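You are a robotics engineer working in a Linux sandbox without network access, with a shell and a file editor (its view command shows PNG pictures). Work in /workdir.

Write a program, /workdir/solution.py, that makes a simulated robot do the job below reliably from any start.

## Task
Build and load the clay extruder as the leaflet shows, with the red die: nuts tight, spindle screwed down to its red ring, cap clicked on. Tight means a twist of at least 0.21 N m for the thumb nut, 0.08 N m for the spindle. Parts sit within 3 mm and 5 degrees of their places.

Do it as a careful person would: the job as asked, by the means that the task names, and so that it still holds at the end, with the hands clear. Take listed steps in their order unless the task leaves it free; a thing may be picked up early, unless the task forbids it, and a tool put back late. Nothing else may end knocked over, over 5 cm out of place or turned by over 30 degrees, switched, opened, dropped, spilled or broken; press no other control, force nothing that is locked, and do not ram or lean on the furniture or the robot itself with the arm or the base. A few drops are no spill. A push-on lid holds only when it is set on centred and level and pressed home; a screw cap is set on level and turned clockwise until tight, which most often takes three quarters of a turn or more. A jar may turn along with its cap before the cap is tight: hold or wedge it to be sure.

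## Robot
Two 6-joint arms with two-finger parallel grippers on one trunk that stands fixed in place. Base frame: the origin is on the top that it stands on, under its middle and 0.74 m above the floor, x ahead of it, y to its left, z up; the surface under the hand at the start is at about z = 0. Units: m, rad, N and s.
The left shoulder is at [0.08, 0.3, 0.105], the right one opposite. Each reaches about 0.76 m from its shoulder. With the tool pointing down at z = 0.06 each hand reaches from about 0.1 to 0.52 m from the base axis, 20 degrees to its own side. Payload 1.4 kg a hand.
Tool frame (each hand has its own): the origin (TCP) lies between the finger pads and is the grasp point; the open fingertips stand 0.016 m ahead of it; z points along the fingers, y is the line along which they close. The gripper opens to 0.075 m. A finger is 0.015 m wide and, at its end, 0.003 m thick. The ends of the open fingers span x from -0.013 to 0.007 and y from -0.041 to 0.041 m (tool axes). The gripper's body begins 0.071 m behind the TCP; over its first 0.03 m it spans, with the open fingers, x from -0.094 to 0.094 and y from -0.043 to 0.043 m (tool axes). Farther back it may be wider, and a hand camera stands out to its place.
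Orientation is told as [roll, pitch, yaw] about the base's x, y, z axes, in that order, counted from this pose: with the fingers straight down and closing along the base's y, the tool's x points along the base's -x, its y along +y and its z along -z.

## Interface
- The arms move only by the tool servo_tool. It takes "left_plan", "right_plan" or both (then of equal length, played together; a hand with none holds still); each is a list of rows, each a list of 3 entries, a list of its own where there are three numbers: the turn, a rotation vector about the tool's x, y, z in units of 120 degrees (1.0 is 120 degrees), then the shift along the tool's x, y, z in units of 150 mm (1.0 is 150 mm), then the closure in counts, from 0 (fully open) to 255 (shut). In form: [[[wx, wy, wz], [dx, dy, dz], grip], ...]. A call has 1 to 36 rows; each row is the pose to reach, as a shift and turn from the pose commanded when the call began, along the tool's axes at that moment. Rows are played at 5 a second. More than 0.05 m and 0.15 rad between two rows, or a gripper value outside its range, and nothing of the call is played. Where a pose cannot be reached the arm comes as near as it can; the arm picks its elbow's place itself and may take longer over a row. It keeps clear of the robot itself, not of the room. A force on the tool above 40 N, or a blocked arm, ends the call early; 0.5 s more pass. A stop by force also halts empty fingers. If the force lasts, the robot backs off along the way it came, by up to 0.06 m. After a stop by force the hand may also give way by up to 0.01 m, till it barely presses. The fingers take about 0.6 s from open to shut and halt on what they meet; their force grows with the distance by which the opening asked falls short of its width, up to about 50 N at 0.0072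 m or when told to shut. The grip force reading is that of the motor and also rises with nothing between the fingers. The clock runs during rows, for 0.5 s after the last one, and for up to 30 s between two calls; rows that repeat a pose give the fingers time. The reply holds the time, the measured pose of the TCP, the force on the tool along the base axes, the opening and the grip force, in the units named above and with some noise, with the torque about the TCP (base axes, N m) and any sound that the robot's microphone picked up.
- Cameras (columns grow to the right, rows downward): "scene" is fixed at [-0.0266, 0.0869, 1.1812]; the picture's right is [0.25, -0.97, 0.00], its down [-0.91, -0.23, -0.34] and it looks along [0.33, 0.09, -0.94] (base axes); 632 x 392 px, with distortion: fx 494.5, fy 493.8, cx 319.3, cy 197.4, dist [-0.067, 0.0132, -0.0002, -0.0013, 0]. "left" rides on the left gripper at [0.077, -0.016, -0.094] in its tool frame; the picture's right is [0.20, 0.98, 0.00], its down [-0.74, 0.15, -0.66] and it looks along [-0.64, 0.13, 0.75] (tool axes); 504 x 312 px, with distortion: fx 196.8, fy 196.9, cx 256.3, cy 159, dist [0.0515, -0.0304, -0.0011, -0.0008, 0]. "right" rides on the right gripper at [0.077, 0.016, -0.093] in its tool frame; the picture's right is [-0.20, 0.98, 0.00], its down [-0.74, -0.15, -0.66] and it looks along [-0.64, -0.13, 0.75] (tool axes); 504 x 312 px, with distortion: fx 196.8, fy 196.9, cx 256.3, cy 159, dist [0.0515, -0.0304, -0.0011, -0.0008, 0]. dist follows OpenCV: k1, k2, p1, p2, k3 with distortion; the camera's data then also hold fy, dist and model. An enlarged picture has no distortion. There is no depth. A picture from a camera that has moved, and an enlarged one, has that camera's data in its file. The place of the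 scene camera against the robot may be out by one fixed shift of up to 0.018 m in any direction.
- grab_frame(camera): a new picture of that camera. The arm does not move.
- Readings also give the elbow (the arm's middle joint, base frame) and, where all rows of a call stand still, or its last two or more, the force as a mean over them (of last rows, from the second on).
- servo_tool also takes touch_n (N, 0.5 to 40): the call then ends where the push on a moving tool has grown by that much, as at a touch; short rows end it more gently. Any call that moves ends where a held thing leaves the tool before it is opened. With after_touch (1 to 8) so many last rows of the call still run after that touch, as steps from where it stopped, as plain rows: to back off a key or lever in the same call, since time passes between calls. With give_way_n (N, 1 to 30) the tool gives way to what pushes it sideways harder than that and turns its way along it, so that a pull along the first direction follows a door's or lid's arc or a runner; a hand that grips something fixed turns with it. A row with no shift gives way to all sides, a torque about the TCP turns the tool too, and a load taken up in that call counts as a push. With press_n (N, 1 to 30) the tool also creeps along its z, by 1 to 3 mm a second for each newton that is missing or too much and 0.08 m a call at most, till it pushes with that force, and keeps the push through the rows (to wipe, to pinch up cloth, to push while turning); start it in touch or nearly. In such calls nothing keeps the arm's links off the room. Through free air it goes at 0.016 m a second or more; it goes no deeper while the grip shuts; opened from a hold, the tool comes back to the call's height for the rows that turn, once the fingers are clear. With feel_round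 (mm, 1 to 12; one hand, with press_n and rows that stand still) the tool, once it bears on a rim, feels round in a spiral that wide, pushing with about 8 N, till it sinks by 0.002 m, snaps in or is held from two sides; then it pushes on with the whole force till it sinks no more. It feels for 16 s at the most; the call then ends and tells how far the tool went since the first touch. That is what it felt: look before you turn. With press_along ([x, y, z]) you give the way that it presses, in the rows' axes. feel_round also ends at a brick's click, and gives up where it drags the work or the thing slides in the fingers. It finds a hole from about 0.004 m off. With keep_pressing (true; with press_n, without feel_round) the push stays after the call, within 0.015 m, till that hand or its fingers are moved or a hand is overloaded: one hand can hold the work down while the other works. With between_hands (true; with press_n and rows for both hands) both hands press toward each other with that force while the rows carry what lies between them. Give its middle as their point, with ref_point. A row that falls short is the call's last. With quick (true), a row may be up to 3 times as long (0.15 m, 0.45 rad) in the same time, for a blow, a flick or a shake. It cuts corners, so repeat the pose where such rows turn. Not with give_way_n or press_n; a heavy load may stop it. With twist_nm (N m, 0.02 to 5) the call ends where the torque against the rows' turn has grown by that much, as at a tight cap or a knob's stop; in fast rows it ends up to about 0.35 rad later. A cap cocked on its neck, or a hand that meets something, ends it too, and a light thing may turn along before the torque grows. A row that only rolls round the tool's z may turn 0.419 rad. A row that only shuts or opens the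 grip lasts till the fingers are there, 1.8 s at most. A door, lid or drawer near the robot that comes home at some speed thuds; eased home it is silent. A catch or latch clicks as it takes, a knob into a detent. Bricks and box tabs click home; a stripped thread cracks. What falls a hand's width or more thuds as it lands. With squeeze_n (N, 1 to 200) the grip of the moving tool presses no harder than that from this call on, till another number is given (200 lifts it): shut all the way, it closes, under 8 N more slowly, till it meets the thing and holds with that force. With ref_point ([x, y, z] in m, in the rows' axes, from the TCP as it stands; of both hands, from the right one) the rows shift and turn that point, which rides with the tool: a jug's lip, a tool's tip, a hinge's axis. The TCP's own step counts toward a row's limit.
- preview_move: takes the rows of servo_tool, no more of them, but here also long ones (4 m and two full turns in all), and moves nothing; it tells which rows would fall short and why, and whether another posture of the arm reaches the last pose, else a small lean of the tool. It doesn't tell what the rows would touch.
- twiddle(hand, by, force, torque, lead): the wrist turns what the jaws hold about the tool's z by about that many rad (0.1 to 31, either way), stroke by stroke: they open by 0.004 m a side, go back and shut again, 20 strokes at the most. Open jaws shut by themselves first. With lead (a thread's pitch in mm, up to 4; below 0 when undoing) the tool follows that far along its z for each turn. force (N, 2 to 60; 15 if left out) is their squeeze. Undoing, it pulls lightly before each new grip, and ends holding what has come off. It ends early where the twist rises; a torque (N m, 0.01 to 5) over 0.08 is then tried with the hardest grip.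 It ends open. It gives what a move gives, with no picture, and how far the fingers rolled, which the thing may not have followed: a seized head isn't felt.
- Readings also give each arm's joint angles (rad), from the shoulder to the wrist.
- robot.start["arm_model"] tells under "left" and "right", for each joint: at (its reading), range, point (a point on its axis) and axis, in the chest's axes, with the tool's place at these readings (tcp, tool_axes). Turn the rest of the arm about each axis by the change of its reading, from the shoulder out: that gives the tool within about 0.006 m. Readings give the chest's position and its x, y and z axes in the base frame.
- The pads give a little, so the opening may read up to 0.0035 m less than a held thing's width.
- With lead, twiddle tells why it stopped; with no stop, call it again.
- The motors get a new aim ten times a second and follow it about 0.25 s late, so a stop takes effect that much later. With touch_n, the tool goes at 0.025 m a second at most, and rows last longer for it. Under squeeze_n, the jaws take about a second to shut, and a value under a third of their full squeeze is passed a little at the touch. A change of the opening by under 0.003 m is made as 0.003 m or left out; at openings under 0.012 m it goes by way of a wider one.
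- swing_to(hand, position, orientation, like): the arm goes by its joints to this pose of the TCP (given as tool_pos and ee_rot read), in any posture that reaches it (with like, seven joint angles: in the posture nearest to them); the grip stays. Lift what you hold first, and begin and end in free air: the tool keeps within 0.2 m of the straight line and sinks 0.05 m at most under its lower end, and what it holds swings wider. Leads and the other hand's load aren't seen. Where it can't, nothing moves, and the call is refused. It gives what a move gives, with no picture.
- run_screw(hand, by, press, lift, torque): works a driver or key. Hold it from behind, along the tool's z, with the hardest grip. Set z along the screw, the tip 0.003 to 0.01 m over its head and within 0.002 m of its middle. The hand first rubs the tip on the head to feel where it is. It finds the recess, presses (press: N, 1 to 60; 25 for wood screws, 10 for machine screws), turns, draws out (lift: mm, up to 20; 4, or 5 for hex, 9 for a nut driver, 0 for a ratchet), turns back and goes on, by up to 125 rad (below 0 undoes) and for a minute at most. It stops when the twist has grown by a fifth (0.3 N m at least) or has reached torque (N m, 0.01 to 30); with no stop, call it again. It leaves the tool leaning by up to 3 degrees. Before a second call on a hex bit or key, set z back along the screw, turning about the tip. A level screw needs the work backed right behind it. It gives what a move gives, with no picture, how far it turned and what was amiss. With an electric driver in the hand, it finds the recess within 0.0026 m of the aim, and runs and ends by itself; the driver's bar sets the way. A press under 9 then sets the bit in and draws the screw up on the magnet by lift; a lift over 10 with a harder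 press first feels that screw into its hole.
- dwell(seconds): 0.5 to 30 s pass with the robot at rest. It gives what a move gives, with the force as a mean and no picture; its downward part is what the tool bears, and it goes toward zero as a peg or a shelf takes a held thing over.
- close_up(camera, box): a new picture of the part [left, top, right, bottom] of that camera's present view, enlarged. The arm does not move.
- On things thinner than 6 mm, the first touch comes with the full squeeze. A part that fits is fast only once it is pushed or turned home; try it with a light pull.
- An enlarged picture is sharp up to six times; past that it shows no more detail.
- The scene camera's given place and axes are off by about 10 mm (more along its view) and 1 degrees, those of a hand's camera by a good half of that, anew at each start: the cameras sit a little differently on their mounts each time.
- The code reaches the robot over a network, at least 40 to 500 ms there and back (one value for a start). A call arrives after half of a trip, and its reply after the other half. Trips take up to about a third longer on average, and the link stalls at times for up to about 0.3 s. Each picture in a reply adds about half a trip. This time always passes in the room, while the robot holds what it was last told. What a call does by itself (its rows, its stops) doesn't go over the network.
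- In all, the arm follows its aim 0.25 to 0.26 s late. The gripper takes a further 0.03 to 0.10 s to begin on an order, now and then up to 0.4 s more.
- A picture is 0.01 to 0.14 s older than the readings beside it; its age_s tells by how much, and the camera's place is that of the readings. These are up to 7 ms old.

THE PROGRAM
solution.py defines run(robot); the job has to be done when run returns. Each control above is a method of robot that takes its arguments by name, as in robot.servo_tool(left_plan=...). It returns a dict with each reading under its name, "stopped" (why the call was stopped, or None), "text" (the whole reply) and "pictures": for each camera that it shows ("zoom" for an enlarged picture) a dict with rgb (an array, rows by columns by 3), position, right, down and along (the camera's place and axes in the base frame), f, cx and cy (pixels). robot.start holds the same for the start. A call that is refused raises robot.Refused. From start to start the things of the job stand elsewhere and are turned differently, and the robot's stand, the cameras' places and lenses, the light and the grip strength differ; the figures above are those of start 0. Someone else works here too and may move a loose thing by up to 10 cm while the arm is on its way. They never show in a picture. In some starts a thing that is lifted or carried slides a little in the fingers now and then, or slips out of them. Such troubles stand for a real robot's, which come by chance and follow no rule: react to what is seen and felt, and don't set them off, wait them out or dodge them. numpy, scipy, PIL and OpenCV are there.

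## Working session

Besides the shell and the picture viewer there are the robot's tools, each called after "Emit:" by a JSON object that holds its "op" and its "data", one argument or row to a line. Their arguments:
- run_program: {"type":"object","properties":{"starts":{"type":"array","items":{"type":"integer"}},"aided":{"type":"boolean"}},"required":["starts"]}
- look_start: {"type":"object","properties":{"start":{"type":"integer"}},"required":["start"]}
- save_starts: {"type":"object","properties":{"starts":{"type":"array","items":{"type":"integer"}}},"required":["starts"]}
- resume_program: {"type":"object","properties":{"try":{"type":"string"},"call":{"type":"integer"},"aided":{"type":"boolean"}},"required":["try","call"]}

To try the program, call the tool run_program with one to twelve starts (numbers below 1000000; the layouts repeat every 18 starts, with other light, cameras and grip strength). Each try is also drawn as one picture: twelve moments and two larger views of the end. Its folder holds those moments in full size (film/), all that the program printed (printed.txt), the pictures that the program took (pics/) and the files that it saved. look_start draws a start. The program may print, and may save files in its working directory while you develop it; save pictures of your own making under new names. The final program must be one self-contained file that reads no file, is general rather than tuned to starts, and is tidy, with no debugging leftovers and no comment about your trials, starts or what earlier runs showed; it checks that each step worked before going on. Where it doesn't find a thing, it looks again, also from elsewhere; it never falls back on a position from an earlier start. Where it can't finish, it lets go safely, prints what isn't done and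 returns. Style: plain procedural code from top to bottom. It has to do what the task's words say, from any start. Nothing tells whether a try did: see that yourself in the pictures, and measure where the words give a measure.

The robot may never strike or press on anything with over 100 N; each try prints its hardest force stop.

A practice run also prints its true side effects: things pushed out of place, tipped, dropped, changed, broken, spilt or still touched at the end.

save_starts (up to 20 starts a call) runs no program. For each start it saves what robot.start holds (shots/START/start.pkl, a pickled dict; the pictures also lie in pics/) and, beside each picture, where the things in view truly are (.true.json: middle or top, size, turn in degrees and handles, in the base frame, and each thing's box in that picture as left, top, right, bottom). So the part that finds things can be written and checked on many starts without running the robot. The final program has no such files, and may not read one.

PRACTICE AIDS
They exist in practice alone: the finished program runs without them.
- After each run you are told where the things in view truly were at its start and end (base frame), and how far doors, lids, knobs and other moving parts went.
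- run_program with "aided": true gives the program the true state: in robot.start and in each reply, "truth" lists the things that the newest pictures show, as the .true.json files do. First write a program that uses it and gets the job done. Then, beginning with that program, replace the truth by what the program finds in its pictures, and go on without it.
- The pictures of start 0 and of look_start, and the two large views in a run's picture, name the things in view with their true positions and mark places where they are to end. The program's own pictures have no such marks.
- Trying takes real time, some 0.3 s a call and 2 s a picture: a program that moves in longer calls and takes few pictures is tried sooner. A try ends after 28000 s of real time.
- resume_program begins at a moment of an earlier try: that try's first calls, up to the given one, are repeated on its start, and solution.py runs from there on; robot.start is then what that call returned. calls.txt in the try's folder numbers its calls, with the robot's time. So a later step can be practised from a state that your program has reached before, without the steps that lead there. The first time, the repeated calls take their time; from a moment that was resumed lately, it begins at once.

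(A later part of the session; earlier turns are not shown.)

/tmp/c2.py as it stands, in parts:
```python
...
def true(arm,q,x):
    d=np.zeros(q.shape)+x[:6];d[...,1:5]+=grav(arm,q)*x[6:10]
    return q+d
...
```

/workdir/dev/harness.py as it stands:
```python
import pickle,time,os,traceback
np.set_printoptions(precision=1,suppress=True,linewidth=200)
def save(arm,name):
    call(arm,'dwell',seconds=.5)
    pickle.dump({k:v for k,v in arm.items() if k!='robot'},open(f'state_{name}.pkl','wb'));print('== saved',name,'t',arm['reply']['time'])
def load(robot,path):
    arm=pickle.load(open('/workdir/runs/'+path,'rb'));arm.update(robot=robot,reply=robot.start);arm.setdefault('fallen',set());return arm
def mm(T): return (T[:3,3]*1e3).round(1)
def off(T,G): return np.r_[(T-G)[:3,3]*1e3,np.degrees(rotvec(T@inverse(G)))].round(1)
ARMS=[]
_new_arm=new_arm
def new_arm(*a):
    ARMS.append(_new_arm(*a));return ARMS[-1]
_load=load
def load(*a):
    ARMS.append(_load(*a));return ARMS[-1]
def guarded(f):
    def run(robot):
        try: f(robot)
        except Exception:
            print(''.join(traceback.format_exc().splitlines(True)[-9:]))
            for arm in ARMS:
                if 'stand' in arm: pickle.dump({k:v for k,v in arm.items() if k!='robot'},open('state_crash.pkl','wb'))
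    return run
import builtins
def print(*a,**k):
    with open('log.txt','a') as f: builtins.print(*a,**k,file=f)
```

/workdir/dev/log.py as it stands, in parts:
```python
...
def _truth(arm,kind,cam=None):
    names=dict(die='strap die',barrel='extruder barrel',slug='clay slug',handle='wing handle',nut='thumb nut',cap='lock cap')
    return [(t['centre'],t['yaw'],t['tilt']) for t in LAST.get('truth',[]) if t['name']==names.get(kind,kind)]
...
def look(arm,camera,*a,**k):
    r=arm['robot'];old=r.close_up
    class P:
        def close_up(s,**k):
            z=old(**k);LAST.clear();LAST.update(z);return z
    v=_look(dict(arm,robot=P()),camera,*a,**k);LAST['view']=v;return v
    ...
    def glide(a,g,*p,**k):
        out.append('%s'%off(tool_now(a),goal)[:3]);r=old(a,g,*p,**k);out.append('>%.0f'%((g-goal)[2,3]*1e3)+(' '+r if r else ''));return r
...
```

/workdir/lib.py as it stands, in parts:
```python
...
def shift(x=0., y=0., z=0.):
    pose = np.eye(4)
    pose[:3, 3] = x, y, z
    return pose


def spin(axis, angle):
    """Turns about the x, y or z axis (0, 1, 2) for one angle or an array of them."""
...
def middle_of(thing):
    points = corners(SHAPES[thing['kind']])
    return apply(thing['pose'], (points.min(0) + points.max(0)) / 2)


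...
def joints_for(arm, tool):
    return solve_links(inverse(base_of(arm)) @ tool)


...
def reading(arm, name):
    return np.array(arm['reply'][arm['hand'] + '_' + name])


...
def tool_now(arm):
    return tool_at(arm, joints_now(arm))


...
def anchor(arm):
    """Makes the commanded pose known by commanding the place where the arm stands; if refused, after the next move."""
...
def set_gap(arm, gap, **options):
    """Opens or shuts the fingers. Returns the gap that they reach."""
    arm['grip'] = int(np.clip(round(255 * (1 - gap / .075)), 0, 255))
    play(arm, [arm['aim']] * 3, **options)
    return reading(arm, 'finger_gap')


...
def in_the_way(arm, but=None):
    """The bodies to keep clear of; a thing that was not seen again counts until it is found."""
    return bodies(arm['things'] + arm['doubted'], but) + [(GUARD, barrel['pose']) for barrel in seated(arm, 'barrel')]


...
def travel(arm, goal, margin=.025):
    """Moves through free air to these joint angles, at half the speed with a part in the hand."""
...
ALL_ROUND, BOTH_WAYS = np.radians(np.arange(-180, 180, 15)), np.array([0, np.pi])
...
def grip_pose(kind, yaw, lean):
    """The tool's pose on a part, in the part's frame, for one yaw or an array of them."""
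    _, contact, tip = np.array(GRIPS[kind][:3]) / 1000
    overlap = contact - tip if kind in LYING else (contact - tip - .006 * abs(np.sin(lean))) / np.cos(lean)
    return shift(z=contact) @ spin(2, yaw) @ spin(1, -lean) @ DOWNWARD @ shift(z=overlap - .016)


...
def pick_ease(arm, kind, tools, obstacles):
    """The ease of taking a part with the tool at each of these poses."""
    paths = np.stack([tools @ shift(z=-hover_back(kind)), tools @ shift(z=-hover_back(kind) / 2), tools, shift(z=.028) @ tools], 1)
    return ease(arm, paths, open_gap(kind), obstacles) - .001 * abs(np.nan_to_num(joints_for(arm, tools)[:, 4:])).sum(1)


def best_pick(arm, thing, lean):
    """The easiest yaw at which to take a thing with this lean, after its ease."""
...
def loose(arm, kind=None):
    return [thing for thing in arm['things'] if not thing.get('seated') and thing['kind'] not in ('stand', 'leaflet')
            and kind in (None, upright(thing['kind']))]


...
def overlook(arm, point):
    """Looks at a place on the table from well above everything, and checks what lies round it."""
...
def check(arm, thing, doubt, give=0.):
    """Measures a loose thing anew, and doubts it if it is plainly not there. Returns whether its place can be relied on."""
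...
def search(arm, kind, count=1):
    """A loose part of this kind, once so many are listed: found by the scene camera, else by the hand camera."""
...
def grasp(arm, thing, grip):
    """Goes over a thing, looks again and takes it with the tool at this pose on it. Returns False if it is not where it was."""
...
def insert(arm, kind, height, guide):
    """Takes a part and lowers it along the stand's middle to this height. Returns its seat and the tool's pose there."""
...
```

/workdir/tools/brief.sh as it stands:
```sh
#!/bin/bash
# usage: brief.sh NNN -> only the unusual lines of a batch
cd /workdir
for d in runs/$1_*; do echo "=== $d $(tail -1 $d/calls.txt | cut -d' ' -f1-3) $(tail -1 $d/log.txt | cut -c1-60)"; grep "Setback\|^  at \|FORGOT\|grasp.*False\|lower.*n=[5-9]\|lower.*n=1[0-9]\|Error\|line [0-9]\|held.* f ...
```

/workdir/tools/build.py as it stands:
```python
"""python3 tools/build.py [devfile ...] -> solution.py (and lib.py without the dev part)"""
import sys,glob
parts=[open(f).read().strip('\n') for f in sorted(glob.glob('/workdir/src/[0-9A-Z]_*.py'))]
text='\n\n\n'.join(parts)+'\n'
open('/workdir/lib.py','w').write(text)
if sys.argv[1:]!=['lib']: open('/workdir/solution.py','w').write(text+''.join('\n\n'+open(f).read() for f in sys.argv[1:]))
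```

Emit:
{"op": "run_program", "data": {
  "starts": [54,55,56,57,58,59,60,61,62,63,64,65]
}}

```text
start 54: the program ran to its end; ended at 1995 s after 804 calls; force stops 0; side effects: none; picture: runs/059_start54/film.png
truly, at the start (base frame, m): strap die middle [0.362, 0.547, 0.008], turned 95.0 degrees; extruder barrel middle [0.472, 0.431, 0.043], turned 148.0 degrees; clay slug middle [0.448, 0.272, 0.015], turned 134.0 degrees; clay slug middle [0.529, 0.215, 0.015], turned 136.0 degrees; piston middle [0.346, 0.642, 0.018], turned 155.0 degrees; crosshead middle [0.289, 0.06, 0.007], turned -84.0 degrees; wing handle middle [0.236, 0.282, 0.009], turned -150.0 degrees; thumb nut middle [0.231, -0.028, 0.008], turned 1.0 degrees; thumb nut middle [0.393, -0.049, 0.008], turned 118.0 degrees; spindle middle [0.183, 0.103, 0.012], turned 115.0 degrees; lock cap middle [0.185, 0.205, 0.009], turned -100.0 degrees; long ware board middle [0.48, -0.2, 0.006], turned -88.0 degrees; spindle block middle [0.425, 0.1, 0.017], turned -90.0 degrees; star die middle [0.255, 0.43, 0.008], turned -70.0 degrees; leaflet middle [0.639, 0.54, 0.133], turned -90.0 degrees; coil die middle [0.265, 0.61, 0.008], turned -70.0 degrees
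truly, at the end (base frame, m): strap die middle [0.36, 0.3, 0.06], turned 92.0 degrees; extruder barrel middle [0.359, 0.301, 0.105], turned 148.0 degrees; clay slug middle [0.359, 0.3, 0.083], turned -151.0 degrees; clay slug middle [0.357, 0.299, 0.113], turned 149.0 degrees; piston middle [0.359, 0.3, 0.146], turned 110.0 degrees; crosshead middle [0.36, 0.299, 0.174], turned -90.0 degrees; wing handle middle [0.361, 0.299, 0.248], turned -90.0 degrees; thumb nut middle [0.36, 0.356, 0.189], turned 96.0 degrees; thumb nut middle [0.36, 0.244, 0.189], turned 170.0 degrees; spindle middle [0.36, 0.299, 0.215], turned -88.0 degrees; lock cap middle [0.36, 0.299, 0.266], turned -10.0 degrees; star die middle [0.255, 0.43, 0.008], turned -70.0 degrees

start 55: the program ran to its end; ended at 2234 s after 967 calls; force stops 0; side effects: none; picture: runs/059_start55/film.png
truly, at the start (base frame, m): strap die middle [0.431, 0.033, 0.008], turned 131.0 degrees; extruder barrel middle [0.453, -0.112, 0.043], turned 117.0 degrees; clay slug middle [0.479, -0.2, 0.015], turned -93.0 degrees; clay slug middle [0.453, 0.118, 0.015], turned 112.0 degrees; piston middle [0.33, 0.013, 0.018], turned -92.0 degrees; crosshead middle [0.387, -0.485, 0.007], turned 170.0 degrees; wing handle middle [0.24, -0.205, 0.009], turned -71.0 degrees; thumb nut middle [0.133, -0.207, 0.008], turned 108.0 degrees; thumb nut middle [0.212, -0.513, 0.008], turned -87.0 degrees; spindle middle [0.242, -0.404, 0.012], turned -26.0 degrees; lock cap middle [0.229, -0.334, 0.009], turned 166.0 degrees; bagged clay middle [0.45, 0.35, 0.043], turned -94.0 degrees; spindle block middle [0.425, -0.4, 0.017], turned -90.0 degrees; coil die middle [0.265, 0.11, 0.008], turned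 -70.0 degrees; star die middle [0.255, -0.07, 0.008], turned -70.0 degrees; leaflet middle [0.633, 0.012, 0.133], turned -85.0 degrees
truly, at the end (base frame, m): strap die middle [0.36, -0.2, 0.06], turned 90.0 degrees; extruder barrel middle [0.36, -0.2, 0.105], turned 73.0 degrees; clay slug middle [0.359, -0.199, 0.083], turned 81.0 degrees; piston middle [0.359, -0.2, 0.146], turned -121.0 degrees; crosshead middle [0.36, -0.2, 0.174], turned -89.0 degrees; wing handle middle [0.361, -0.2, 0.248], turned -90.0 degrees; thumb nut middle [0.36, -0.256, 0.189], turned 143.0 degrees; thumb nut middle [0.36, -0.144, 0.189], turned 33.0 degrees; spindle middle [0.36, -0.2, 0.215], turned -127.0 degrees; lock cap middle [0.36, -0.2, 0.266], turned -133.0 degrees; spindle block middle [0.425, -0.4, 0.017], turned -90.0 degrees

start 56: the program ran to its end; ended at 2106 s after 812 calls; force stops 0; side effects: none; picture: runs/059_start56/film.png
truly, at the start (base frame, m): strap die middle [0.124, 0.472, 0.008], turned 78.0 degrees; extruder barrel middle [0.462, 0.355, 0.043], turned -130.0 degrees; clay slug middle [0.481, 0.197, 0.015], turned 161.0 degrees; clay slug middle [0.421, 0.54, 0.015], turned 60.0 degrees; piston middle [0.39, 0.443, 0.018], turned 134.0 degrees; crosshead middle [0.2, 0.082, 0.007], turned -30.0 degrees; thumb nut middle [0.401, -0.053, 0.008], turned -60.0 degrees; thumb nut middle [0.498, 0.135, 0.008], turned 173.0 degrees; spindle middle [0.47, 0.032, 0.013], turned 49.0 degrees; lock cap middle [0.349, -0.047, 0.009], turned 28.0 degrees; long ware board middle [0.48, -0.2, 0.006], turned -88.0 degrees; spindle block middle [0.425, 0.1, 0.017], turned -90.0 degrees; star die middle [0.255, 0.43, 0.008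], turned -70.0 degrees; leaflet middle [0.655, 0.506, 0.133], turned -91.0 degrees; coil die middle [0.265, 0.61, 0.008], turned -70.0 degrees
truly, at the end (base frame, m): extruder barrel middle [0.359, 0.3, 0.105], turned -101.0 degrees; clay slug middle [0.36, 0.298, 0.113], turned 163.0 degrees; clay slug middle [0.36, 0.302, 0.083], turned 48.0 degrees; piston middle [0.359, 0.3, 0.146], turned 105.0 degrees; crosshead middle [0.359, 0.301, 0.174], turned -90.0 degrees; wing handle middle [0.36, 0.301, 0.248], turned 91.0 degrees; thumb nut middle [0.36, 0.356, 0.189], turned 6.0 degrees; thumb nut middle [0.36, 0.244, 0.189], turned -180.0 degrees; spindle middle [0.359, 0.301, 0.215], turned -147.0 degrees; lock cap middle [0.359, 0.301, 0.266], turned 73.0 degrees; star die middle [0.255, 0.43, 0.008], turned -70.0 degrees; coil die middle [0.265, 0.61, 0.008], turned -70.0 degrees

start 57: the program ran to its end; ended at 1954 s after 815 calls; force stops 0; side effects: none; picture: runs/059_start57/film.png
truly, at the start (base frame, m): strap die middle [0.174, -0.071, 0.008], turned 154.0 degrees; extruder barrel middle [0.366, 0.051, 0.043], turned 20.0 degrees; clay slug middle [0.469, -0.053, 0.015], turned -175.0 degrees; clay slug middle [0.524, -0.369, 0.015], turned -121.0 degrees; piston middle [0.439, -0.165, 0.018], turned -132.0 degrees; crosshead middle [0.288, -0.479, 0.007], turned -99.0 degrees; wing handle middle [0.29, -0.313, 0.009], turned 88.0 degrees; thumb nut middle [0.216, -0.382, 0.008], turned -29.0 degrees; thumb nut middle [0.134, -0.458, 0.008], turned -165.0 degrees; spindle middle [0.302, -0.621, 0.012], turned 11.0 degrees; lock cap middle [0.465, -0.385, 0.009], turned -67.0 degrees; bagged clay middle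 [0.45, 0.25, 0.043], turned -94.0 degrees; star die middle [0.255, -0.17, 0.008], turned -70.0 degrees; spindle block middle [0.425, -0.5, 0.017], turned -90.0 degrees; leaflet middle [0.623, -0.065, 0.133], turned -87.0 degrees; coil die middle [0.265, 0.01, 0.008], turned -70.0 degrees
truly, at the end (base frame, m): extruder barrel middle [0.36, -0.3, 0.105], turned -25.0 degrees; piston middle [0.359, -0.3, 0.146], turned -147.0 degrees; crosshead middle [0.36, -0.3, 0.174], turned 90.0 degrees; wing handle middle [0.36, -0.3, 0.248], turned -90.0 degrees; thumb nut middle [0.36, -0.356, 0.189], turned 32.0 degrees; thumb nut middle [0.36, -0.244, 0.189], turned -2.0 degrees; spindle middle [0.36, -0.3, 0.215], turned -133.0 degrees; lock cap middle [0.36, -0.3, 0.266], turned -113.0 degrees; spindle block middle [0.425, -0.5, 0.017], turned -90.0 degrees

start 58: the program ran to its end; ended at 2277 s after 886 calls; force stops 0; side effects: none; picture: runs/059_start58/film.png
truly, at the start (base frame, m): strap die middle [0.246, -0.291, 0.008], turned 112.0 degrees; extruder barrel middle [0.482, -0.252, 0.043], turned -43.0 degrees; clay slug middle [0.405, -0.128, 0.015], turned -31.0 degrees; clay slug middle [0.162, -0.352, 0.015], turned -101.0 degrees; piston middle [0.502, -0.063, 0.018], turned -19.0 degrees; crosshead middle [0.348, -0.428, 0.007], turned 5.0 degrees; wing handle middle [0.185, -0.464, 0.009], turned -23.0 degrees; thumb nut middle [0.498, -0.44, 0.008], turned 127.0 degrees; thumb nut middle [0.19, -0.662, 0.008], turned 81.0 degrees; spindle middle [0.189, -0.573, 0.012], turned -101.0 degrees; lock cap middle [0.307, -0.642, 0.009], turned 177.0 degrees; bagged clay middle [0.45, 0.25, 0.043], turned -94.0 degrees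; spindle block middle [0.425, -0.5, 0.017], turned -90.0 degrees; coil die middle [0.265, 0.01, 0.008], turned -70.0 degrees; long ware board middle [0.48, -0.8, 0.006], turned -88.0 degrees; leaflet middle [0.657, -0.069, 0.133], turned -90.0 degrees
truly, at the end (base frame, m): strap die middle [0.359, -0.3, 0.06], turned -89.0 degrees; extruder barrel middle [0.359, -0.3, 0.105], turned -74.0 degrees; piston middle [0.359, -0.3, 0.146], turned -49.0 degrees; crosshead middle [0.36, -0.3, 0.174], turned -91.0 degrees; wing handle middle [0.361, -0.3, 0.248], turned 90.0 degrees; thumb nut middle [0.36, -0.356, 0.189], turned 137.0 degrees; thumb nut middle [0.36, -0.244, 0.189], turned -170.0 degrees; spindle middle [0.36, -0.3, 0.215], turned 84.0 degrees; lock cap middle [0.36, -0.3, 0.266], turned -137.0 degrees; spindle block middle [0.425, -0.5, 0.017], turned -90.0 degrees

start 59: the program ran to its end; ended at 2040 s after 806 calls; force stops 0; side effects: none; picture: runs/059_start59/film.png
truly, at the start (base frame, m): strap die middle [0.084, -0.083, 0.008], turned 104.0 degrees; extruder barrel middle [0.38, 0.045, 0.043], turned -58.0 degrees; clay slug middle [0.449, -0.07, 0.015], turned 12.0 degrees; piston middle [0.382, 0.135, 0.018], turned 58.0 degrees; crosshead middle [0.502, -0.189, 0.007], turned -87.0 degrees; wing handle middle [0.302, -0.311, 0.009], turned 111.0 degrees; thumb nut middle [0.141, -0.152, 0.008], turned 94.0 degrees; thumb nut middle [0.229, -0.234, 0.008], turned -102.0 degrees; spindle middle [0.181, -0.491, 0.012], turned 157.0 degrees; lock cap middle [0.495, -0.407, 0.009], turned 143.0 degrees; bagged clay middle [0.45, 0.35, 0.043], turned -94.0 degrees; spindle block middle [0.425, -0.4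, 0.017], turned -90.0 degrees; coil die middle [0.265, 0.11, 0.008], turned -70.0 degrees; star die middle [0.255, -0.07, 0.008], turned -70.0 degrees; leaflet middle [0.661, 0.037, 0.133], turned -88.0 degrees; long ware board middle [0.48, -0.7, 0.006], turned -88.0 degrees
truly, at the end (base frame, m): extruder barrel middle [0.36, -0.2, 0.105], turned -102.0 degrees; piston middle [0.36, -0.2, 0.146], turned 13.0 degrees; crosshead middle [0.36, -0.199, 0.174], turned -89.0 degrees; wing handle middle [0.36, -0.199, 0.248], turned 90.0 degrees; thumb nut middle [0.36, -0.256, 0.189], turned 121.0 degrees; thumb nut middle [0.36, -0.144, 0.189], turned -113.0 degrees; spindle middle [0.36, -0.199, 0.215], turned -95.0 degrees; lock cap middle [0.36, -0.199, 0.266], turned 158.0 degrees; spindle block middle [0.426, -0.4, 0.017], turned -89.0 degrees

start 60: the program ran to its end; ended at 2327 s after 898 calls; force stops 0; side effects: none; picture: runs/059_start60/film.png
truly, at the start (base frame, m): strap die middle [0.099, 0.466, 0.008], turned 156.0 degrees; extruder barrel middle [0.491, 0.329, 0.043], turned 177.0 degrees; clay slug middle [0.394, 0.632, 0.015], turned -59.0 degrees; clay slug middle [0.488, 0.572, 0.015], turned 80.0 degrees; piston middle [0.433, 0.501, 0.018], turned -159.0 degrees; crosshead middle [0.104, 0.117, 0.007], turned 132.0 degrees; wing handle middle [0.217, 0.324, 0.009], turned 25.0 degrees; thumb nut middle [0.468, 0.189, 0.008], turned -18.0 degrees; thumb nut middle [0.282, 0.038, 0.008], turned -96.0 degrees; spindle middle [0.502, 0.058, 0.013], turned -73.0 degrees; lock cap middle [0.173, 0.217, 0.009], turned 27.0 degrees; coil die middle [0.265, 0.61, 0.008], turned -70.0 degrees; long ware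 board middle [0.48, -0.2, 0.006], turned -88.0 degrees; star die middle [0.255, 0.43, 0.008], turned -70.0 degrees; bagged clay middle [0.45, 0.85, 0.043], turned -94.0 degrees; spindle block middle [0.425, 0.1, 0.017], turned -90.0 degrees
truly, at the end (base frame, m): extruder barrel middle [0.359, 0.3, 0.105], turned 176.0 degrees; clay slug middle [0.36, 0.299, 0.113], turned -104.0 degrees; clay slug middle [0.36, 0.302, 0.083], turned 61.0 degrees; piston middle [0.359, 0.3, 0.146], turned 171.0 degrees; crosshead middle [0.359, 0.3, 0.174], turned 90.0 degrees; wing handle middle [0.36, 0.3, 0.248], turned 91.0 degrees; thumb nut middle [0.36, 0.356, 0.189], turned -4.0 degrees; thumb nut middle [0.36, 0.244, 0.189], turned -78.0 degrees; spindle middle [0.359, 0.3, 0.215], turned -114.0 degrees; lock cap middle [0.359, 0.3, 0.266], turned 117.0 degrees; star die middle [0.255, 0.43, 0.008], turned -70.0 degrees; coil die middle [0.265, 0.61, 0.008], turned -70.0 degrees

start 61: the program ran to its end; ended at 1980 s after 813 calls; force stops 0; side effects: none; picture: runs/059_start61/film.png
truly, at the start (base frame, m): strap die middle [0.232, 0.298, 0.008], turned -24.0 degrees; extruder barrel middle [0.149, 0.429, 0.043], turned 46.0 degrees; clay slug middle [0.473, 0.282, 0.015], turned -59.0 degrees; clay slug middle [0.362, 0.603, 0.015], turned -4.0 degrees; piston middle [0.463, 0.561, 0.018], turned 74.0 degrees; crosshead middle [0.158, 0.078, 0.007], turned -6.0 degrees; wing handle middle [0.207, 0.179, 0.009], turned -36.0 degrees; thumb nut middle [0.464, 0.361, 0.008], turned 102.0 degrees; thumb nut middle [0.311, 0.169, 0.008], turned 78.0 degrees; spindle middle [0.524, 0.174, 0.013], turned 5.0 degrees; lock cap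 middle [0.274, 0.073, 0.009], turned 115.0 degrees; long ware board middle [0.48, -0.2, 0.006], turned -88.0 degrees; star die middle [0.255, 0.43, 0.008], turned -70.0 degrees; spindle block middle [0.425, 0.1, 0.017], turned -90.0 degrees; leaflet middle [0.636, 0.525, 0.133], turned -89.0 degrees; coil die middle [0.265, 0.61, 0.008], turned -70.0 degrees
truly, at the end (base frame, m): extruder barrel middle [0.36, 0.3, 0.105], turned -44.0 degrees; clay slug middle [0.36, 0.301, 0.083], turned -90.0 degrees; clay slug middle [0.359, 0.302, 0.113], turned -53.0 degrees; piston middle [0.36, 0.3, 0.146], turned 44.0 degrees; crosshead middle [0.359, 0.299, 0.174], turned 90.0 degrees; wing handle middle [0.36, 0.299, 0.248], turned 90.0 degrees; thumb nut middle [0.36, 0.356, 0.189], turned -176.0 degrees; thumb nut middle [0.36, 0.244, 0.189], turned 121.0 degrees; spindle middle [0.359, 0.299, 0.215], turned -147.0 degrees; lock cap middle [0.359, 0.299, 0.266], turned 160.0 degrees; star die middle [0.255, 0.43, 0.008], turned -70.0 degrees; coil die middle [0.265, 0.61, 0.008], turned -70.0 degrees

start 62: the program ran to its end; ended at 2015 s after 862 calls; force stops 0; side effects: none; picture: runs/059_start62/film.png
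truly, at the start (base frame, m): strap die middle [0.366, 0.607, 0.008], turned -117.0 degrees; extruder barrel middle [0.493, 0.566, 0.043], turned -167.0 degrees; clay slug middle [0.293, 0.481, 0.015], turned 83.0 degrees; clay slug middle [0.437, 0.286, 0.015], turned 17.0 degrees; piston middle [0.438, 0.392, 0.018], turned -81.0 degrees; crosshead middle [0.506, 0.175, 0.007], turned 50.0 degrees; wing handle middle [0.204, 0.23, 0.009], turned 149.0 degrees; thumb nut middle [0.508, 0.281, 0.008], turned -8.0 degrees; thumb nut middle [0.277, -0.058, 0.008], turned -113.0 degrees; spindle middle [0.408, 0.131, 0.012], turned -73.0 degrees; lock cap middle [0.213, 0.149, 0.009], turned -32.0 degrees; coil die middle [0.265, 0.56, 0.008], turned -70.0 degrees; long ware board middle [0.48, -0.25, 0.006], turned -88.0 degrees; star die middle [0.255, 0.38, 0.008], turned -70.0 degrees; bagged clay middle [0.45, 0.8, 0.043], turned -94.0 degrees; spindle block middle [0.425, 0.05, 0.017], turned -90.0 degrees
truly, at the end (base frame, m): strap die middle [0.361, 0.25, 0.06], turned 86.0 degrees; extruder barrel middle [0.36, 0.25, 0.105], turned 145.0 degrees; clay slug middle [0.362, 0.251, 0.113], turned 28.0 degrees; clay slug middle [0.361, 0.248, 0.083], turned -13.0 degrees; piston middle [0.36, 0.25, 0.146], turned -110.0 degrees; crosshead middle [0.36, 0.25, 0.174], turned -90.0 degrees; wing handle middle [0.361, 0.25, 0.248], turned -90.0 degrees; thumb nut middle [0.36, 0.306, 0.189], turned 62.0 degrees; thumb nut middle [0.36, 0.194, 0.189], turned -50.0 degrees; spindle middle [0.36, 0.25, 0.215], turned -141.0 degrees; lock cap middle [0.36, 0.25, 0.266], turned 44.0 degrees; coil die middle [0.265, 0.56, 0.008], turned -70.0 degrees; star die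 middle [0.255, 0.38, 0.008], turned -70.0 degrees

start 63: the program ran to its end; ended at 2167 s after 822 calls; force stops 0; side effects: none; picture: runs/059_start63/film.png
truly, at the start (base frame, m): strap die middle [0.128, -0.181, 0.008], turned -101.0 degrees; extruder barrel middle [0.46, -0.029, 0.043], turned -121.0 degrees; clay slug middle [0.387, -0.328, 0.015], turned -174.0 degrees; clay slug middle [0.483, -0.123, 0.015], turned 48.0 degrees; piston middle [0.492, 0.104, 0.018], turned 69.0 degrees; crosshead middle [0.243, -0.415, 0.007], turned -177.0 degrees; wing handle middle [0.25, -0.334, 0.009], turned -173.0 degrees; thumb nut middle [0.306, -0.519, 0.008], turned 103.0 degrees; thumb nut middle [0.194, -0.527, 0.008], turned -15.0 degrees; spindle middle [0.535, -0.468, 0.012], turned 82.0 degrees; lock cap middle [0.462, -0.245, 0.009], turned 155.0 degrees; bagged clay middle [0.45, 0.35, 0.043], turned -94.0 degrees; coil die middle [0.265, 0.11, 0.008], turned -70.0 degrees; long ware board middle [0.48, -0.7, 0.006], turned -88.0 degrees; spindle block middle [0.425, -0.4, 0.017], turned -90.0 degrees; leaflet middle [0.649, 0.008, 0.133], turned -88.0 degrees
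truly, at the end (base frame, m): extruder barrel middle [0.36, -0.2, 0.105], turned -143.0 degrees; piston middle [0.36, -0.199, 0.146], turned 38.0 degrees; crosshead middle [0.36, -0.2, 0.174], turned -90.0 degrees; wing handle middle [0.361, -0.2, 0.248], turned 90.0 degrees; thumb nut middle [0.36, -0.256, 0.189], turned -169.0 degrees; thumb nut middle [0.36, -0.144, 0.189], turned 106.0 degrees; spindle middle [0.36, -0.2, 0.215], turned -127.0 degrees; lock cap middle [0.36, -0.2, 0.266], turned 96.0 degrees; spindle block middle [0.425, -0.4, 0.017], turned -90.0 degrees

start 64: the program ran to its end; ended at 2103 s after 834 calls; force stops 0; side effects: none; picture: runs/059_start64/film.png
truly, at the start (base frame, m): strap die middle [0.427, 0.037, 0.008], turned -159.0 degrees; extruder barrel middle [0.166, -0.13, 0.043], turned 178.0 degrees; clay slug middle [0.508, -0.246, 0.015], turned 98.0 degrees; clay slug middle [0.489, -0.065, 0.015], turned -128.0 degrees; piston middle [0.351, 0.129, 0.018], turned 11.0 degrees; crosshead middle [0.17, -0.511, 0.007], turned 109.0 degrees; wing handle middle [0.197, -0.241, 0.009], turned 7.0 degrees; thumb nut middle [0.349, -0.545, 0.008], turned -34.0 degrees; thumb nut middle [0.328, -0.388, 0.008], turned -54.0 degrees; spindle middle [0.234, -0.353, 0.012], turned -60.0 degrees; lock cap middle [0.278, -0.522, 0.009], turned 124.0 degrees; bagged clay middle [0.45, 0.35, 0.043], turned -94.0 degrees; spindle block middle [0.425, -0.4, 0.017], turned -90.0 degrees; coil die middle [0.265, 0.11, 0.008], turned -70.0 degrees; star die middle [0.255, -0.07, 0.008], turned -70.0 degrees; leaflet middle [0.652, 0.021, 0.133], turned -93.0 degrees
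truly, at the end (base frame, m): strap die middle [0.359, -0.2, 0.06], turned -88.0 degrees; extruder barrel middle [0.36, -0.2, 0.105], turned 133.0 degrees; piston middle [0.36, -0.2, 0.146], turned -34.0 degrees; crosshead middle [0.36, -0.2, 0.174], turned -89.0 degrees; wing handle middle [0.361, -0.2, 0.248], turned 90.0 degrees; thumb nut middle [0.36, -0.144, 0.189], turned 57.0 degrees; thumb nut middle [0.36, -0.256, 0.189], turned -13.0 degrees; spindle middle [0.36, -0.2, 0.215], turned 129.0 degrees; lock cap middle [0.36, -0.2, 0.266], turned -176.0 degrees; spindle block middle [0.425, -0.4, 0.017], turned -90.0 degrees

start 65: the program ran to its end; ended at 2207 s after 929 calls; force stops 0; side effects: none; picture: runs/059_start65/film.png
truly, at the start (base frame, m): strap die middle [0.397, 0.634, 0.008], turned 106.0 degrees; extruder barrel middle [0.451, 0.451, 0.043], turned 35.0 degrees; clay slug middle [0.358, 0.188, 0.015], turned -84.0 degrees; clay slug middle [0.144, 0.447, 0.015], turned -115.0 degrees; piston middle [0.446, 0.344, 0.018], turned 48.0 degrees; crosshead middle [0.525, 0.215, 0.007], turned -164.0 degrees; wing handle middle [0.268, 0.262, 0.009], turned -116.0 degrees; thumb nut middle [0.338, 0.125, 0.008], turned -62.0 degrees; thumb nut middle [0.239, 0.126, 0.008], turned -156.0 degrees; spindle middle [0.09, 0.077, 0.012], turned 126.0 degrees; lock cap middle [0.415, 0.169, 0.009], turned -12.0 degrees; long ware board middle [0.48, -0.2, 0.006], turned -88.0 degrees; spindle block middle [0.425, 0.1, 0.017], turned -90.0 degrees; leaflet middle [0.634, 0.529, 0.133], turned -97.0 degrees; coil die middle [0.265, 0.61, 0.008], turned -70.0 degrees
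truly, at the end (base frame, m): strap die middle [0.36, 0.3, 0.06], turned 87.0 degrees; extruder barrel middle [0.36, 0.3, 0.105], turned 19.0 degrees; clay slug middle [0.358, 0.299, 0.083], turned -144.0 degrees; piston middle [0.36, 0.301, 0.146], turned 93.0 degrees; crosshead middle [0.36, 0.3, 0.174], turned -90.0 degrees; wing handle middle [0.36, 0.3, 0.248], turned 90.0 degrees; thumb nut middle [0.36, 0.356, 0.189], turned 11.0 degrees; thumb nut middle [0.36, 0.244, 0.189], turned -102.0 degrees; spindle middle [0.36, 0.3, 0.215], turned -111.0 degrees; lock cap middle [0.36, 0.3, 0.266], turned -13.0 degrees; star die middle [0.255, 0.43, 0.008], turned -70.0 degrees; coil die middle [0.265, 0.61, 0.008], turned -70.0 degrees
```

```bash
cd /workdir; tools/brief.sh 059
```

```text
=== runs/059_start54 804 1994.5 s The extruder is built and loaded.
=== runs/059_start55 967 2234.2 s The extruder is built and loaded.
  not seen spindle FORGOTTEN
=== runs/059_start56 812 2106.1 s The extruder is built and loaded.
  grasp 998 nut False lean 30 [501.5 138.4   0. ] at -0 yaw -0  gap 45.8
=== runs/059_start57 815 1954.2 s The extruder is built and loaded.
=== runs/059_start58 886 2276.6 s The extruder is built and loaded.
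  at travel < grasp < take < insert < load_slug t 444.5
Setback: STOP (out of reach).
  at travel < bring < seat_crosshead t 580.1
Setback: STOP (stopped in row 9 (right hand): the held thing left the tool
  at travel < bring < start_thread < screw_in < fasten_spindle t 1520.7
Setback: STOP (stopped in row 6 (right hand): the held thing left the tool
=== runs/059_start59 806 2039.4 s The extruder is built and loaded.
  grasp 1967 cap False lean 32 [ 501.5 -405.2    0. ] at -1 yaw -0  gap 37.6
=== runs/059_start60 898 2326.6 s The extruder is built and loaded.
  lower nut n=6 sight [-1.7 -0.9  0.4] [ 1.  -0.7  9.9] >5 [ 0.1 -0.7  9.2] >3 [ 0.1 -0.3  9.1] >11 
  held 1626 spindle gap 13.3 fit 0.36/98 [-1.4 -1.  23.5] lean 17.3 side 56.8 
=== runs/059_start61 813 1980.2 s The extruder is built and loaded.
  not seen slug FORGOTTEN
  grasp 281 slug False lean 8 [346.2 602.1   0. ] at 0 yaw 45  gap 57.1
  held 1300 spindle gap 27.1 fit 0.56/89 [ 0.6 -0.4  6.6] lean -75.8 side -0.2 
=== runs/059_start62 862 2015.1 s The extruder is built and loaded.
  not seen barrel FORGOTTEN
  grasp 242 barrel False lean 28 [478.3 562.4   0. ] at -1 yaw 30  gap 74.7
  held 1844 handle gap 26.1 fit 0.34/25 [-0.6  0.6 13.4] lean -24.2 side 0.3 
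=== runs/059_start63 822 2167.2 s The extruder is built and loaded.
  not seen barrel FORGOTTEN
  grasp 304 barrel False lean 28 [445.6 -33.3   0. ] at -1 yaw 30  gap 74.9
=== runs/059_start64 834 2102.6 s The extruder is built and loaded.
  not seen spindle FORGOTTEN
=== runs/059_start65 929 2207.2 s The extruder is built and loaded.
```

```bash
cd /workdir; cp -r src old/src_059; python3 - <<'E'
import json,glob
f=glob.glob('/workdir/shots/0/pics/*scene*.true.json')[0]
d=json.load(open(f));print(d.keys());print([ (k,v) for k,v in d.items() if k!='things']);print(d['things'][2])
E
grep -h "lower slug\|lower barrel\|lower die" runs/059_*/log.txt | sed -E 's/ sight (\[[^]]*\]).*\] (\[[^]]*\])$/ \1 \2/' | awk '{print}' | sort | cut -c1-70 | paste - - | head -30; ls runs/059_start54
```

```text
dict_keys(['time_s', 'things'])
[('time_s', 0.0)]
{'name': 'clay slug', 'centre': [0.448, 0.272, 0.015], 'size': [0.042, 0.042, 0.03], 'yaw': 134.0, 'tilt': 0, 'foot_top_z': [0.0, 0.03], 'box': [287, 153, 304, 169]}
  lower barrel n=1 [ 0.1 -0.2 -0.4] [ 0.9  0.9 -0.8]	  lower barrel n=1 [ 0.1 -0.5 -1.1] [ 0.6  0.9 -2.1]
  lower barrel n=1 [ 0.2  0.3 -1.9] [ 0.6  0.7 -1. ]	  lower barrel n=1 [ 0.8  0.8 -1.7] [ 1.3 -0.1 -2.1]
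  lower barrel n=1 [ 0.8  1.1 -1.6] [-0.8 -0.7 -1.7]	  lower barrel n=1 [ 1.1  0.2 -1.6] [ 0.7  0.8 -1.1]
  lower barrel n=1 [ 1.1 -0.5 -1.1] [ 0.6 -0.3 -0.7]	  lower barrel n=1 [ 1.3 -0.3 -1.9] [ 0.4 -0.2 -1. ]
  lower barrel n=1 [-0.   0.5 -1.8] [ 0.2 -0.4 -1. ]	  lower barrel n=1 [-0.3  0.2 -1.9] [1.7 0.2 0.1]
  lower barrel n=1 [-0.5  0.2 -1.5] [ 0.1  0.1 -1. ]	  lower barrel n=1 [-0.5  1.2 -1.7] [-0.1 -0.2 -1.9]
  lower die n=1 [ 0.1 -0.5  0.6] [ 3.3 -1.9  2.3]	  lower die n=1 [ 0.2 -0.8  0.2] [1.4 1.  2.2]
  lower die n=1 [-0.   0.6  0.7] [ 1.5 -0.4  1.8]	  lower die n=1 [-0.  -0.2  0.1] [-1.2  0.4  0.4]
  lower die n=1 [-0.1 -0.5  0.5] [2.1 0.1 3.5]	  lower die n=1 [-0.2  0.4 -0.1] [-0.1 -0.3  1.7]
  lower die n=1 [-0.3 -0.6  0. ] [0.2 0.2 1.6]	  lower die n=1 [-0.4  0.1  0.2] [1.3 0.  1.4]
  lower die n=1 [-0.4 -0.8  0.4] [0.1 0.  2.2]	  lower die n=1 [-0.6 -0.2  0. ] [ 0.3 -0.6  2.8]
  lower die n=1 [-0.7  0.1  0.1] [0.  1.3 1.6]	  lower die n=1 [0.2 0.  0.3] [1.4 0.4 1.8]
  lower slug n=1 [ 0.   0.4 -4.1] [ 1.3  0.5 -1. ]	  lower slug n=1 [ 0.2  0.4 -1.7] [ 2.3 -0.5  0.1]
  lower slug n=1 [ 0.4  0.4 -4.7] [ 0.2 -0.5 -0.7]	  lower slug n=1 [ 0.6  0.1 -4. ] [ 1.1 -0.7  0. ]
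  lower slug n=1 [ 0.7  0.1 -2.6] [ 0.8 -0.1 -0.2]	  lower slug n=1 [ 0.7 -0.2 -1.2] [1.5 0.3 0.4]
  lower slug n=1 [ 0.7 -0.2 -4.6] [ 0.8  0.  -1.1]	  lower slug n=1 [ 0.8  0.3 -2.8] [ 0.8 -0.2  0.6]
  lower slug n=1 [ 0.8 -0.1 -4.7] [-0.6  0.  -1.1]	  lower slug n=1 [ 1.   0.4 -3.1] [2.3 0.3 0.8]
  lower slug n=1 [ 1.   1.2 -3.2] [ 2.5 -1.1 -0.7]	  lower slug n=1 [ 1.3 -0.7 -3.8] [-0.5  0.1 -1.9]
  lower slug n=1 [ 1.4  0.5 -3.7] [1.8 0.6 0.8]	  lower slug n=1 [ 1.5  1.2 -3.6] [ 2.2  0.8 -0.9]
  lower slug n=1 [-0.1  0.1 -3.1] [ 0.8  0.1 -1. ]	  lower slug n=1 [-0.1  0.1 -4. ] [-0.3  1.1 -1.3]
  lower slug n=1 [-0.1  0.1 -4.2] [1.  0.6 0. ]	  lower slug n=1 [-0.5  0.2 -2.4] [ 0.6 -0.1 -0.6]
  lower slug n=1 [-0.5  0.3 -2.1] [ 0.3 -0.6  0.5]	  lower slug n=1 [-0.6  0.2 -3.4] [ 0.2  0.2 -0.7]
  lower slug n=1 [-0.6  0.4 -2.4] [2.  0.  1.3]	  lower slug n=1 [-1.1 -1.  -3.5] [-0.1 -0.3  0.2]
  lower slug n=1 [-1.2 -0.2 -1.8] [ 0.4 -1.1  0. ]	  lower slug n=1 [-1.4 -1.  -4. ] [-0.2 -0.2 -1.7]
calls.txt
checks.txt
film
film.png
fit_000_die.png
fit_001_die.png
fit_002_die.png
fit_003_guide.png
fit_004_in_die.png
fit_005_check_barre_29.png
fit_006_barrel.png
fit_007_barrel.png
fit_008_barrel.png
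fit_009_guide.png
fit_010_in_barrel.png
fit_011_slug.png
fit_012_slug.png
fit_013_slug.png
fit_014_guide.png
fit_015_slug.png
fit_016_slug.png
fit_017_slug.png
fit_018_guide.png
fit_019_piston.png
fit_020_piston.png
fit_021_piston.png
fit_022_guide.png
fit_023_crosshead.png
fit_024_crosshead.png
fit_025_crosshead.png
fit_026_guide.png
fit_027_in_crosshead.png
fit_028_nut.png
fit_029_nut.png
fit_030_nut.png
fit_031_in_nut.png
fit_032_nut.png
fit_033_nut.png
fit_034_nut.png
fit_035_in_nut.png
fit_036_spindle.png
fit_037_spindle.png
fit_038_spindle.png
fit_039_guide.png
fit_040_guide.png
fit_041_handle.png
fit_042_check_handl_28.png
fit_043_handle.png
fit_044_handle.png
fit_045_handle.png
fit_046_guide.png
fit_047_in_handle.png
fit_048_in_handle.png
fit_049_cap.png
fit_050_cap.png
fit_051_cap.png
fit_052_guide.png
fit_053_in_cap.png
log.txt
moves.pkl
pics
printed.txt
solution.py
state_01.pkl
state_02.pkl
state_03.pkl
state_04.pkl
state_05.pkl
state_06.pkl
state_07.pkl
state_08.pkl
state_09.pkl
state_10.pkl
state_11.pkl
state_12.pkl
state_13.pkl
state_14.pkl
state_15.pkl
```

```bash
cd /workdir && cat > dev/t2.py <<'E'
def tr(arm,near):
    look(arm,arm['hand']);T=_truth(arm,'slug');t=min(T,key=lambda x:norm(np.array(x[0])[:2]-near[:2]));return np.array(t[0])*1e3,t[2]
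def run(robot):
    arm=load(robot,'059_start54/state_04.pkl');anchor(arm)
    th=loose(arm,'slug')[0];spot=shift(.33,-.12);spot=shift(.2,.55)
    for i in range(16):
        lean=np.radians([8,8,24,0][i%4]);overlook(arm,middle_of(th)) if i==0 else 0
        yaw=best_pick(arm,th,lean)[1]
        if not grasp(arm,th,grip_pose('slug',yaw,lean)): print('no grasp');th=search(arm,'slug');continue
        arm['held']['pose']=arm['held']['pose']@spin(2,yaw)
        goal=shift(z=.066)@spot@spin(2,np.radians([90,0,-90,180][0])) 
        tools=goal@spin(2,ALL_ROUND)@inverse(arm['held']['pose']);goal=tools[pick_ease(arm,'slug',tools,in_the_way(arm)).argmax()]
        travel(arm,joints_for(arm,shift(z=.015)@goal));glide(arm,goal,.004)
        a=tr(arm,spot[:3,3]);t0=tool_now(arm);arm['held']=None
        set_gap(arm,reading(arm,'finger_gap')+[.006,.0035][i//8]);t1=tool_now(arm)
        b=tr(arm,spot[:3,3]);d=b[0]-a[0]
        y=t0[:2,1];x=np.array([y[1],-y[0]])
        print('DROP',i,'lean %.0f'%np.degrees(lean),'tilt',a[1],'d',d,'along y %.1f x %.1f'%(d[:2]@y,d[:2]@x),'hand moved',off(t1,t0)[:3])
        th=dict(kind='slug',pose=spot.copy());arm['things'].insert(0,th);set_gap(arm,.06);check(arm,th,.008)
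run=guarded(run)
E
python3 tools/build.py dev/harness.py dev/log.py dev/t2.py; t=$(python3 -c "
import pickle
print(pickle.load(open('runs/059_start54/state_04.pkl','rb'))['reply']['time'])"); grep " $t s" runs/059_start54/calls.txt
```

```text
161 254.8 s servo_tool
```

Emit:
{"op": "resume_program", "data": {
  "try": "059_start54",
  "call": 161,
  "aided": true
}}

```text
start 54: the program ran to its end; ended at 593 s after 233 calls; force stops 0; side effects: none; picture: runs/060_start54/film.png
truly, at the start (base frame, m): strap die middle [0.362, 0.547, 0.008], turned 95.0 degrees; extruder barrel middle [0.472, 0.431, 0.043], turned 148.0 degrees; clay slug middle [0.448, 0.272, 0.015], turned 134.0 degrees; clay slug middle [0.529, 0.215, 0.015], turned 136.0 degrees; piston middle [0.346, 0.642, 0.018], turned 155.0 degrees; crosshead middle [0.289, 0.06, 0.007], turned -84.0 degrees; wing handle middle [0.236, 0.282, 0.009], turned -150.0 degrees; thumb nut middle [0.231, -0.028, 0.008], turned 1.0 degrees; thumb nut middle [0.393, -0.049, 0.008], turned 118.0 degrees; spindle middle [0.183, 0.103, 0.012], turned 115.0 degrees; lock cap middle [0.185, 0.205, 0.009], turned -100.0 degrees; long ware board middle [0.48, -0.2, 0.006], turned -88.0 degrees; spindle block middle [0.425, 0.1, 0.017], turned -90.0 degrees; star die middle [0.255, 0.43, 0.008], turned -70.0 degrees; leaflet middle [0.639, 0.54, 0.133], turned -90.0 degrees; coil die middle [0.265, 0.61, 0.008], turned -70.0 degrees
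truly, at the end (base frame, m): strap die middle [0.36, 0.3, 0.06], turned 92.0 degrees; extruder barrel middle [0.359, 0.301, 0.105], turned 148.0 degrees; clay slug middle [0.201, 0.55, 0.021], turned 153.0 degrees; clay slug middle [0.091, 0.521, 0.021], turned -158.0 degrees; piston middle [0.346, 0.642, 0.018], turned 155.0 degrees; crosshead middle [0.289, 0.06, 0.007], turned -84.0 degrees; wing handle middle [0.236, 0.282, 0.009], turned -150.0 degrees; thumb nut middle [0.231, -0.028, 0.008], turned 1.0 degrees; thumb nut middle [0.393, -0.049, 0.008], turned 118.0 degrees; spindle middle [0.183, 0.103, 0.012], turned 115.0 degrees; lock cap middle [0.185, 0.205, 0.009], turned -100.0 degrees; coil die middle [0.265, 0.61, 0.008], turned -70.0 degrees; star die middle [0.255, 0.43, 0.008], turned -70.0 degrees; bagged clay middle [0.45, 0.85, 0.043], turned -94.0 degrees; leaflet middle [0.639, 0.54, 0.133], turned -90.0 degrees
```

```bash
cd /workdir && grep -v "^  held\|^  grasp\|kept$" runs/060_start54/log.txt | cut -c1-200
```

```text
DROP 0 lean 8 tilt 2 d [ -2. -15. -65.] along y -5.7 x -14.0 hand moved [0.  0.  0.2]
DROP 1 lean 8 tilt 2 d [ -5. -13. -66.] along y -2.2 x -13.8 hand moved [-0.2  0.2  0.1]
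DROP 2 lean 24 tilt 2 d [ -4. -10. -67.] along y -1.6 x -10.7 hand moved [-0.1  0.1  0.1]
DROP 3 lean 0 tilt 0 d [  0.   0. -67.] along y 0.0 x 0.0 hand moved [-0.1 -0.1  0. ]
DROP 4 lean 8 tilt 2 d [-17. -35. -66.] along y -2.7 x -38.8 hand moved [-0.   0.   0.1]
  not seen slug FORGOTTEN
  not seen slug FORGOTTEN
no grasp
DROP 6 lean 24 tilt 1 d [-10.   8. -60.] along y 12.7 x 1.8 hand moved [-0.1  0.   0.1]
  not seen slug FORGOTTEN
  not seen slug FORGOTTEN
no grasp
DROP 8 lean 8 tilt 6 d [ 21. -62. -67.] along y -49.4 x -43.0 hand moved [ 0.1 -0.   0.1]
  not seen slug FORGOTTEN
  not seen slug FORGOTTEN
no grasp
DROP 10 lean 24 tilt 178 d [-11. -26. -67.] along y -3.3 x -28.0 hand moved [-0.2  0.   0.1]
  not seen slug FORGOTTEN
  not seen slug FORGOTTEN
no grasp
DROP 12 lean 8 tilt 177 d [ -6. -11. -66.] along y -0.2 x -12.5 hand moved [ 0.1 -0.1  0.1]
DROP 13 lean 8 tilt 177 d [ 16.  32. -60.] along y 1.8 x 35.7 hand moved [0.  0.1 0.2]
  not seen slug FORGOTTEN
  not seen slug FORGOTTEN
no grasp
DROP 15 lean 0 tilt 90 d [  0.   0. -67.] along y 0.0 x 0.0 hand moved [-0.1 -0.   0.1]
```

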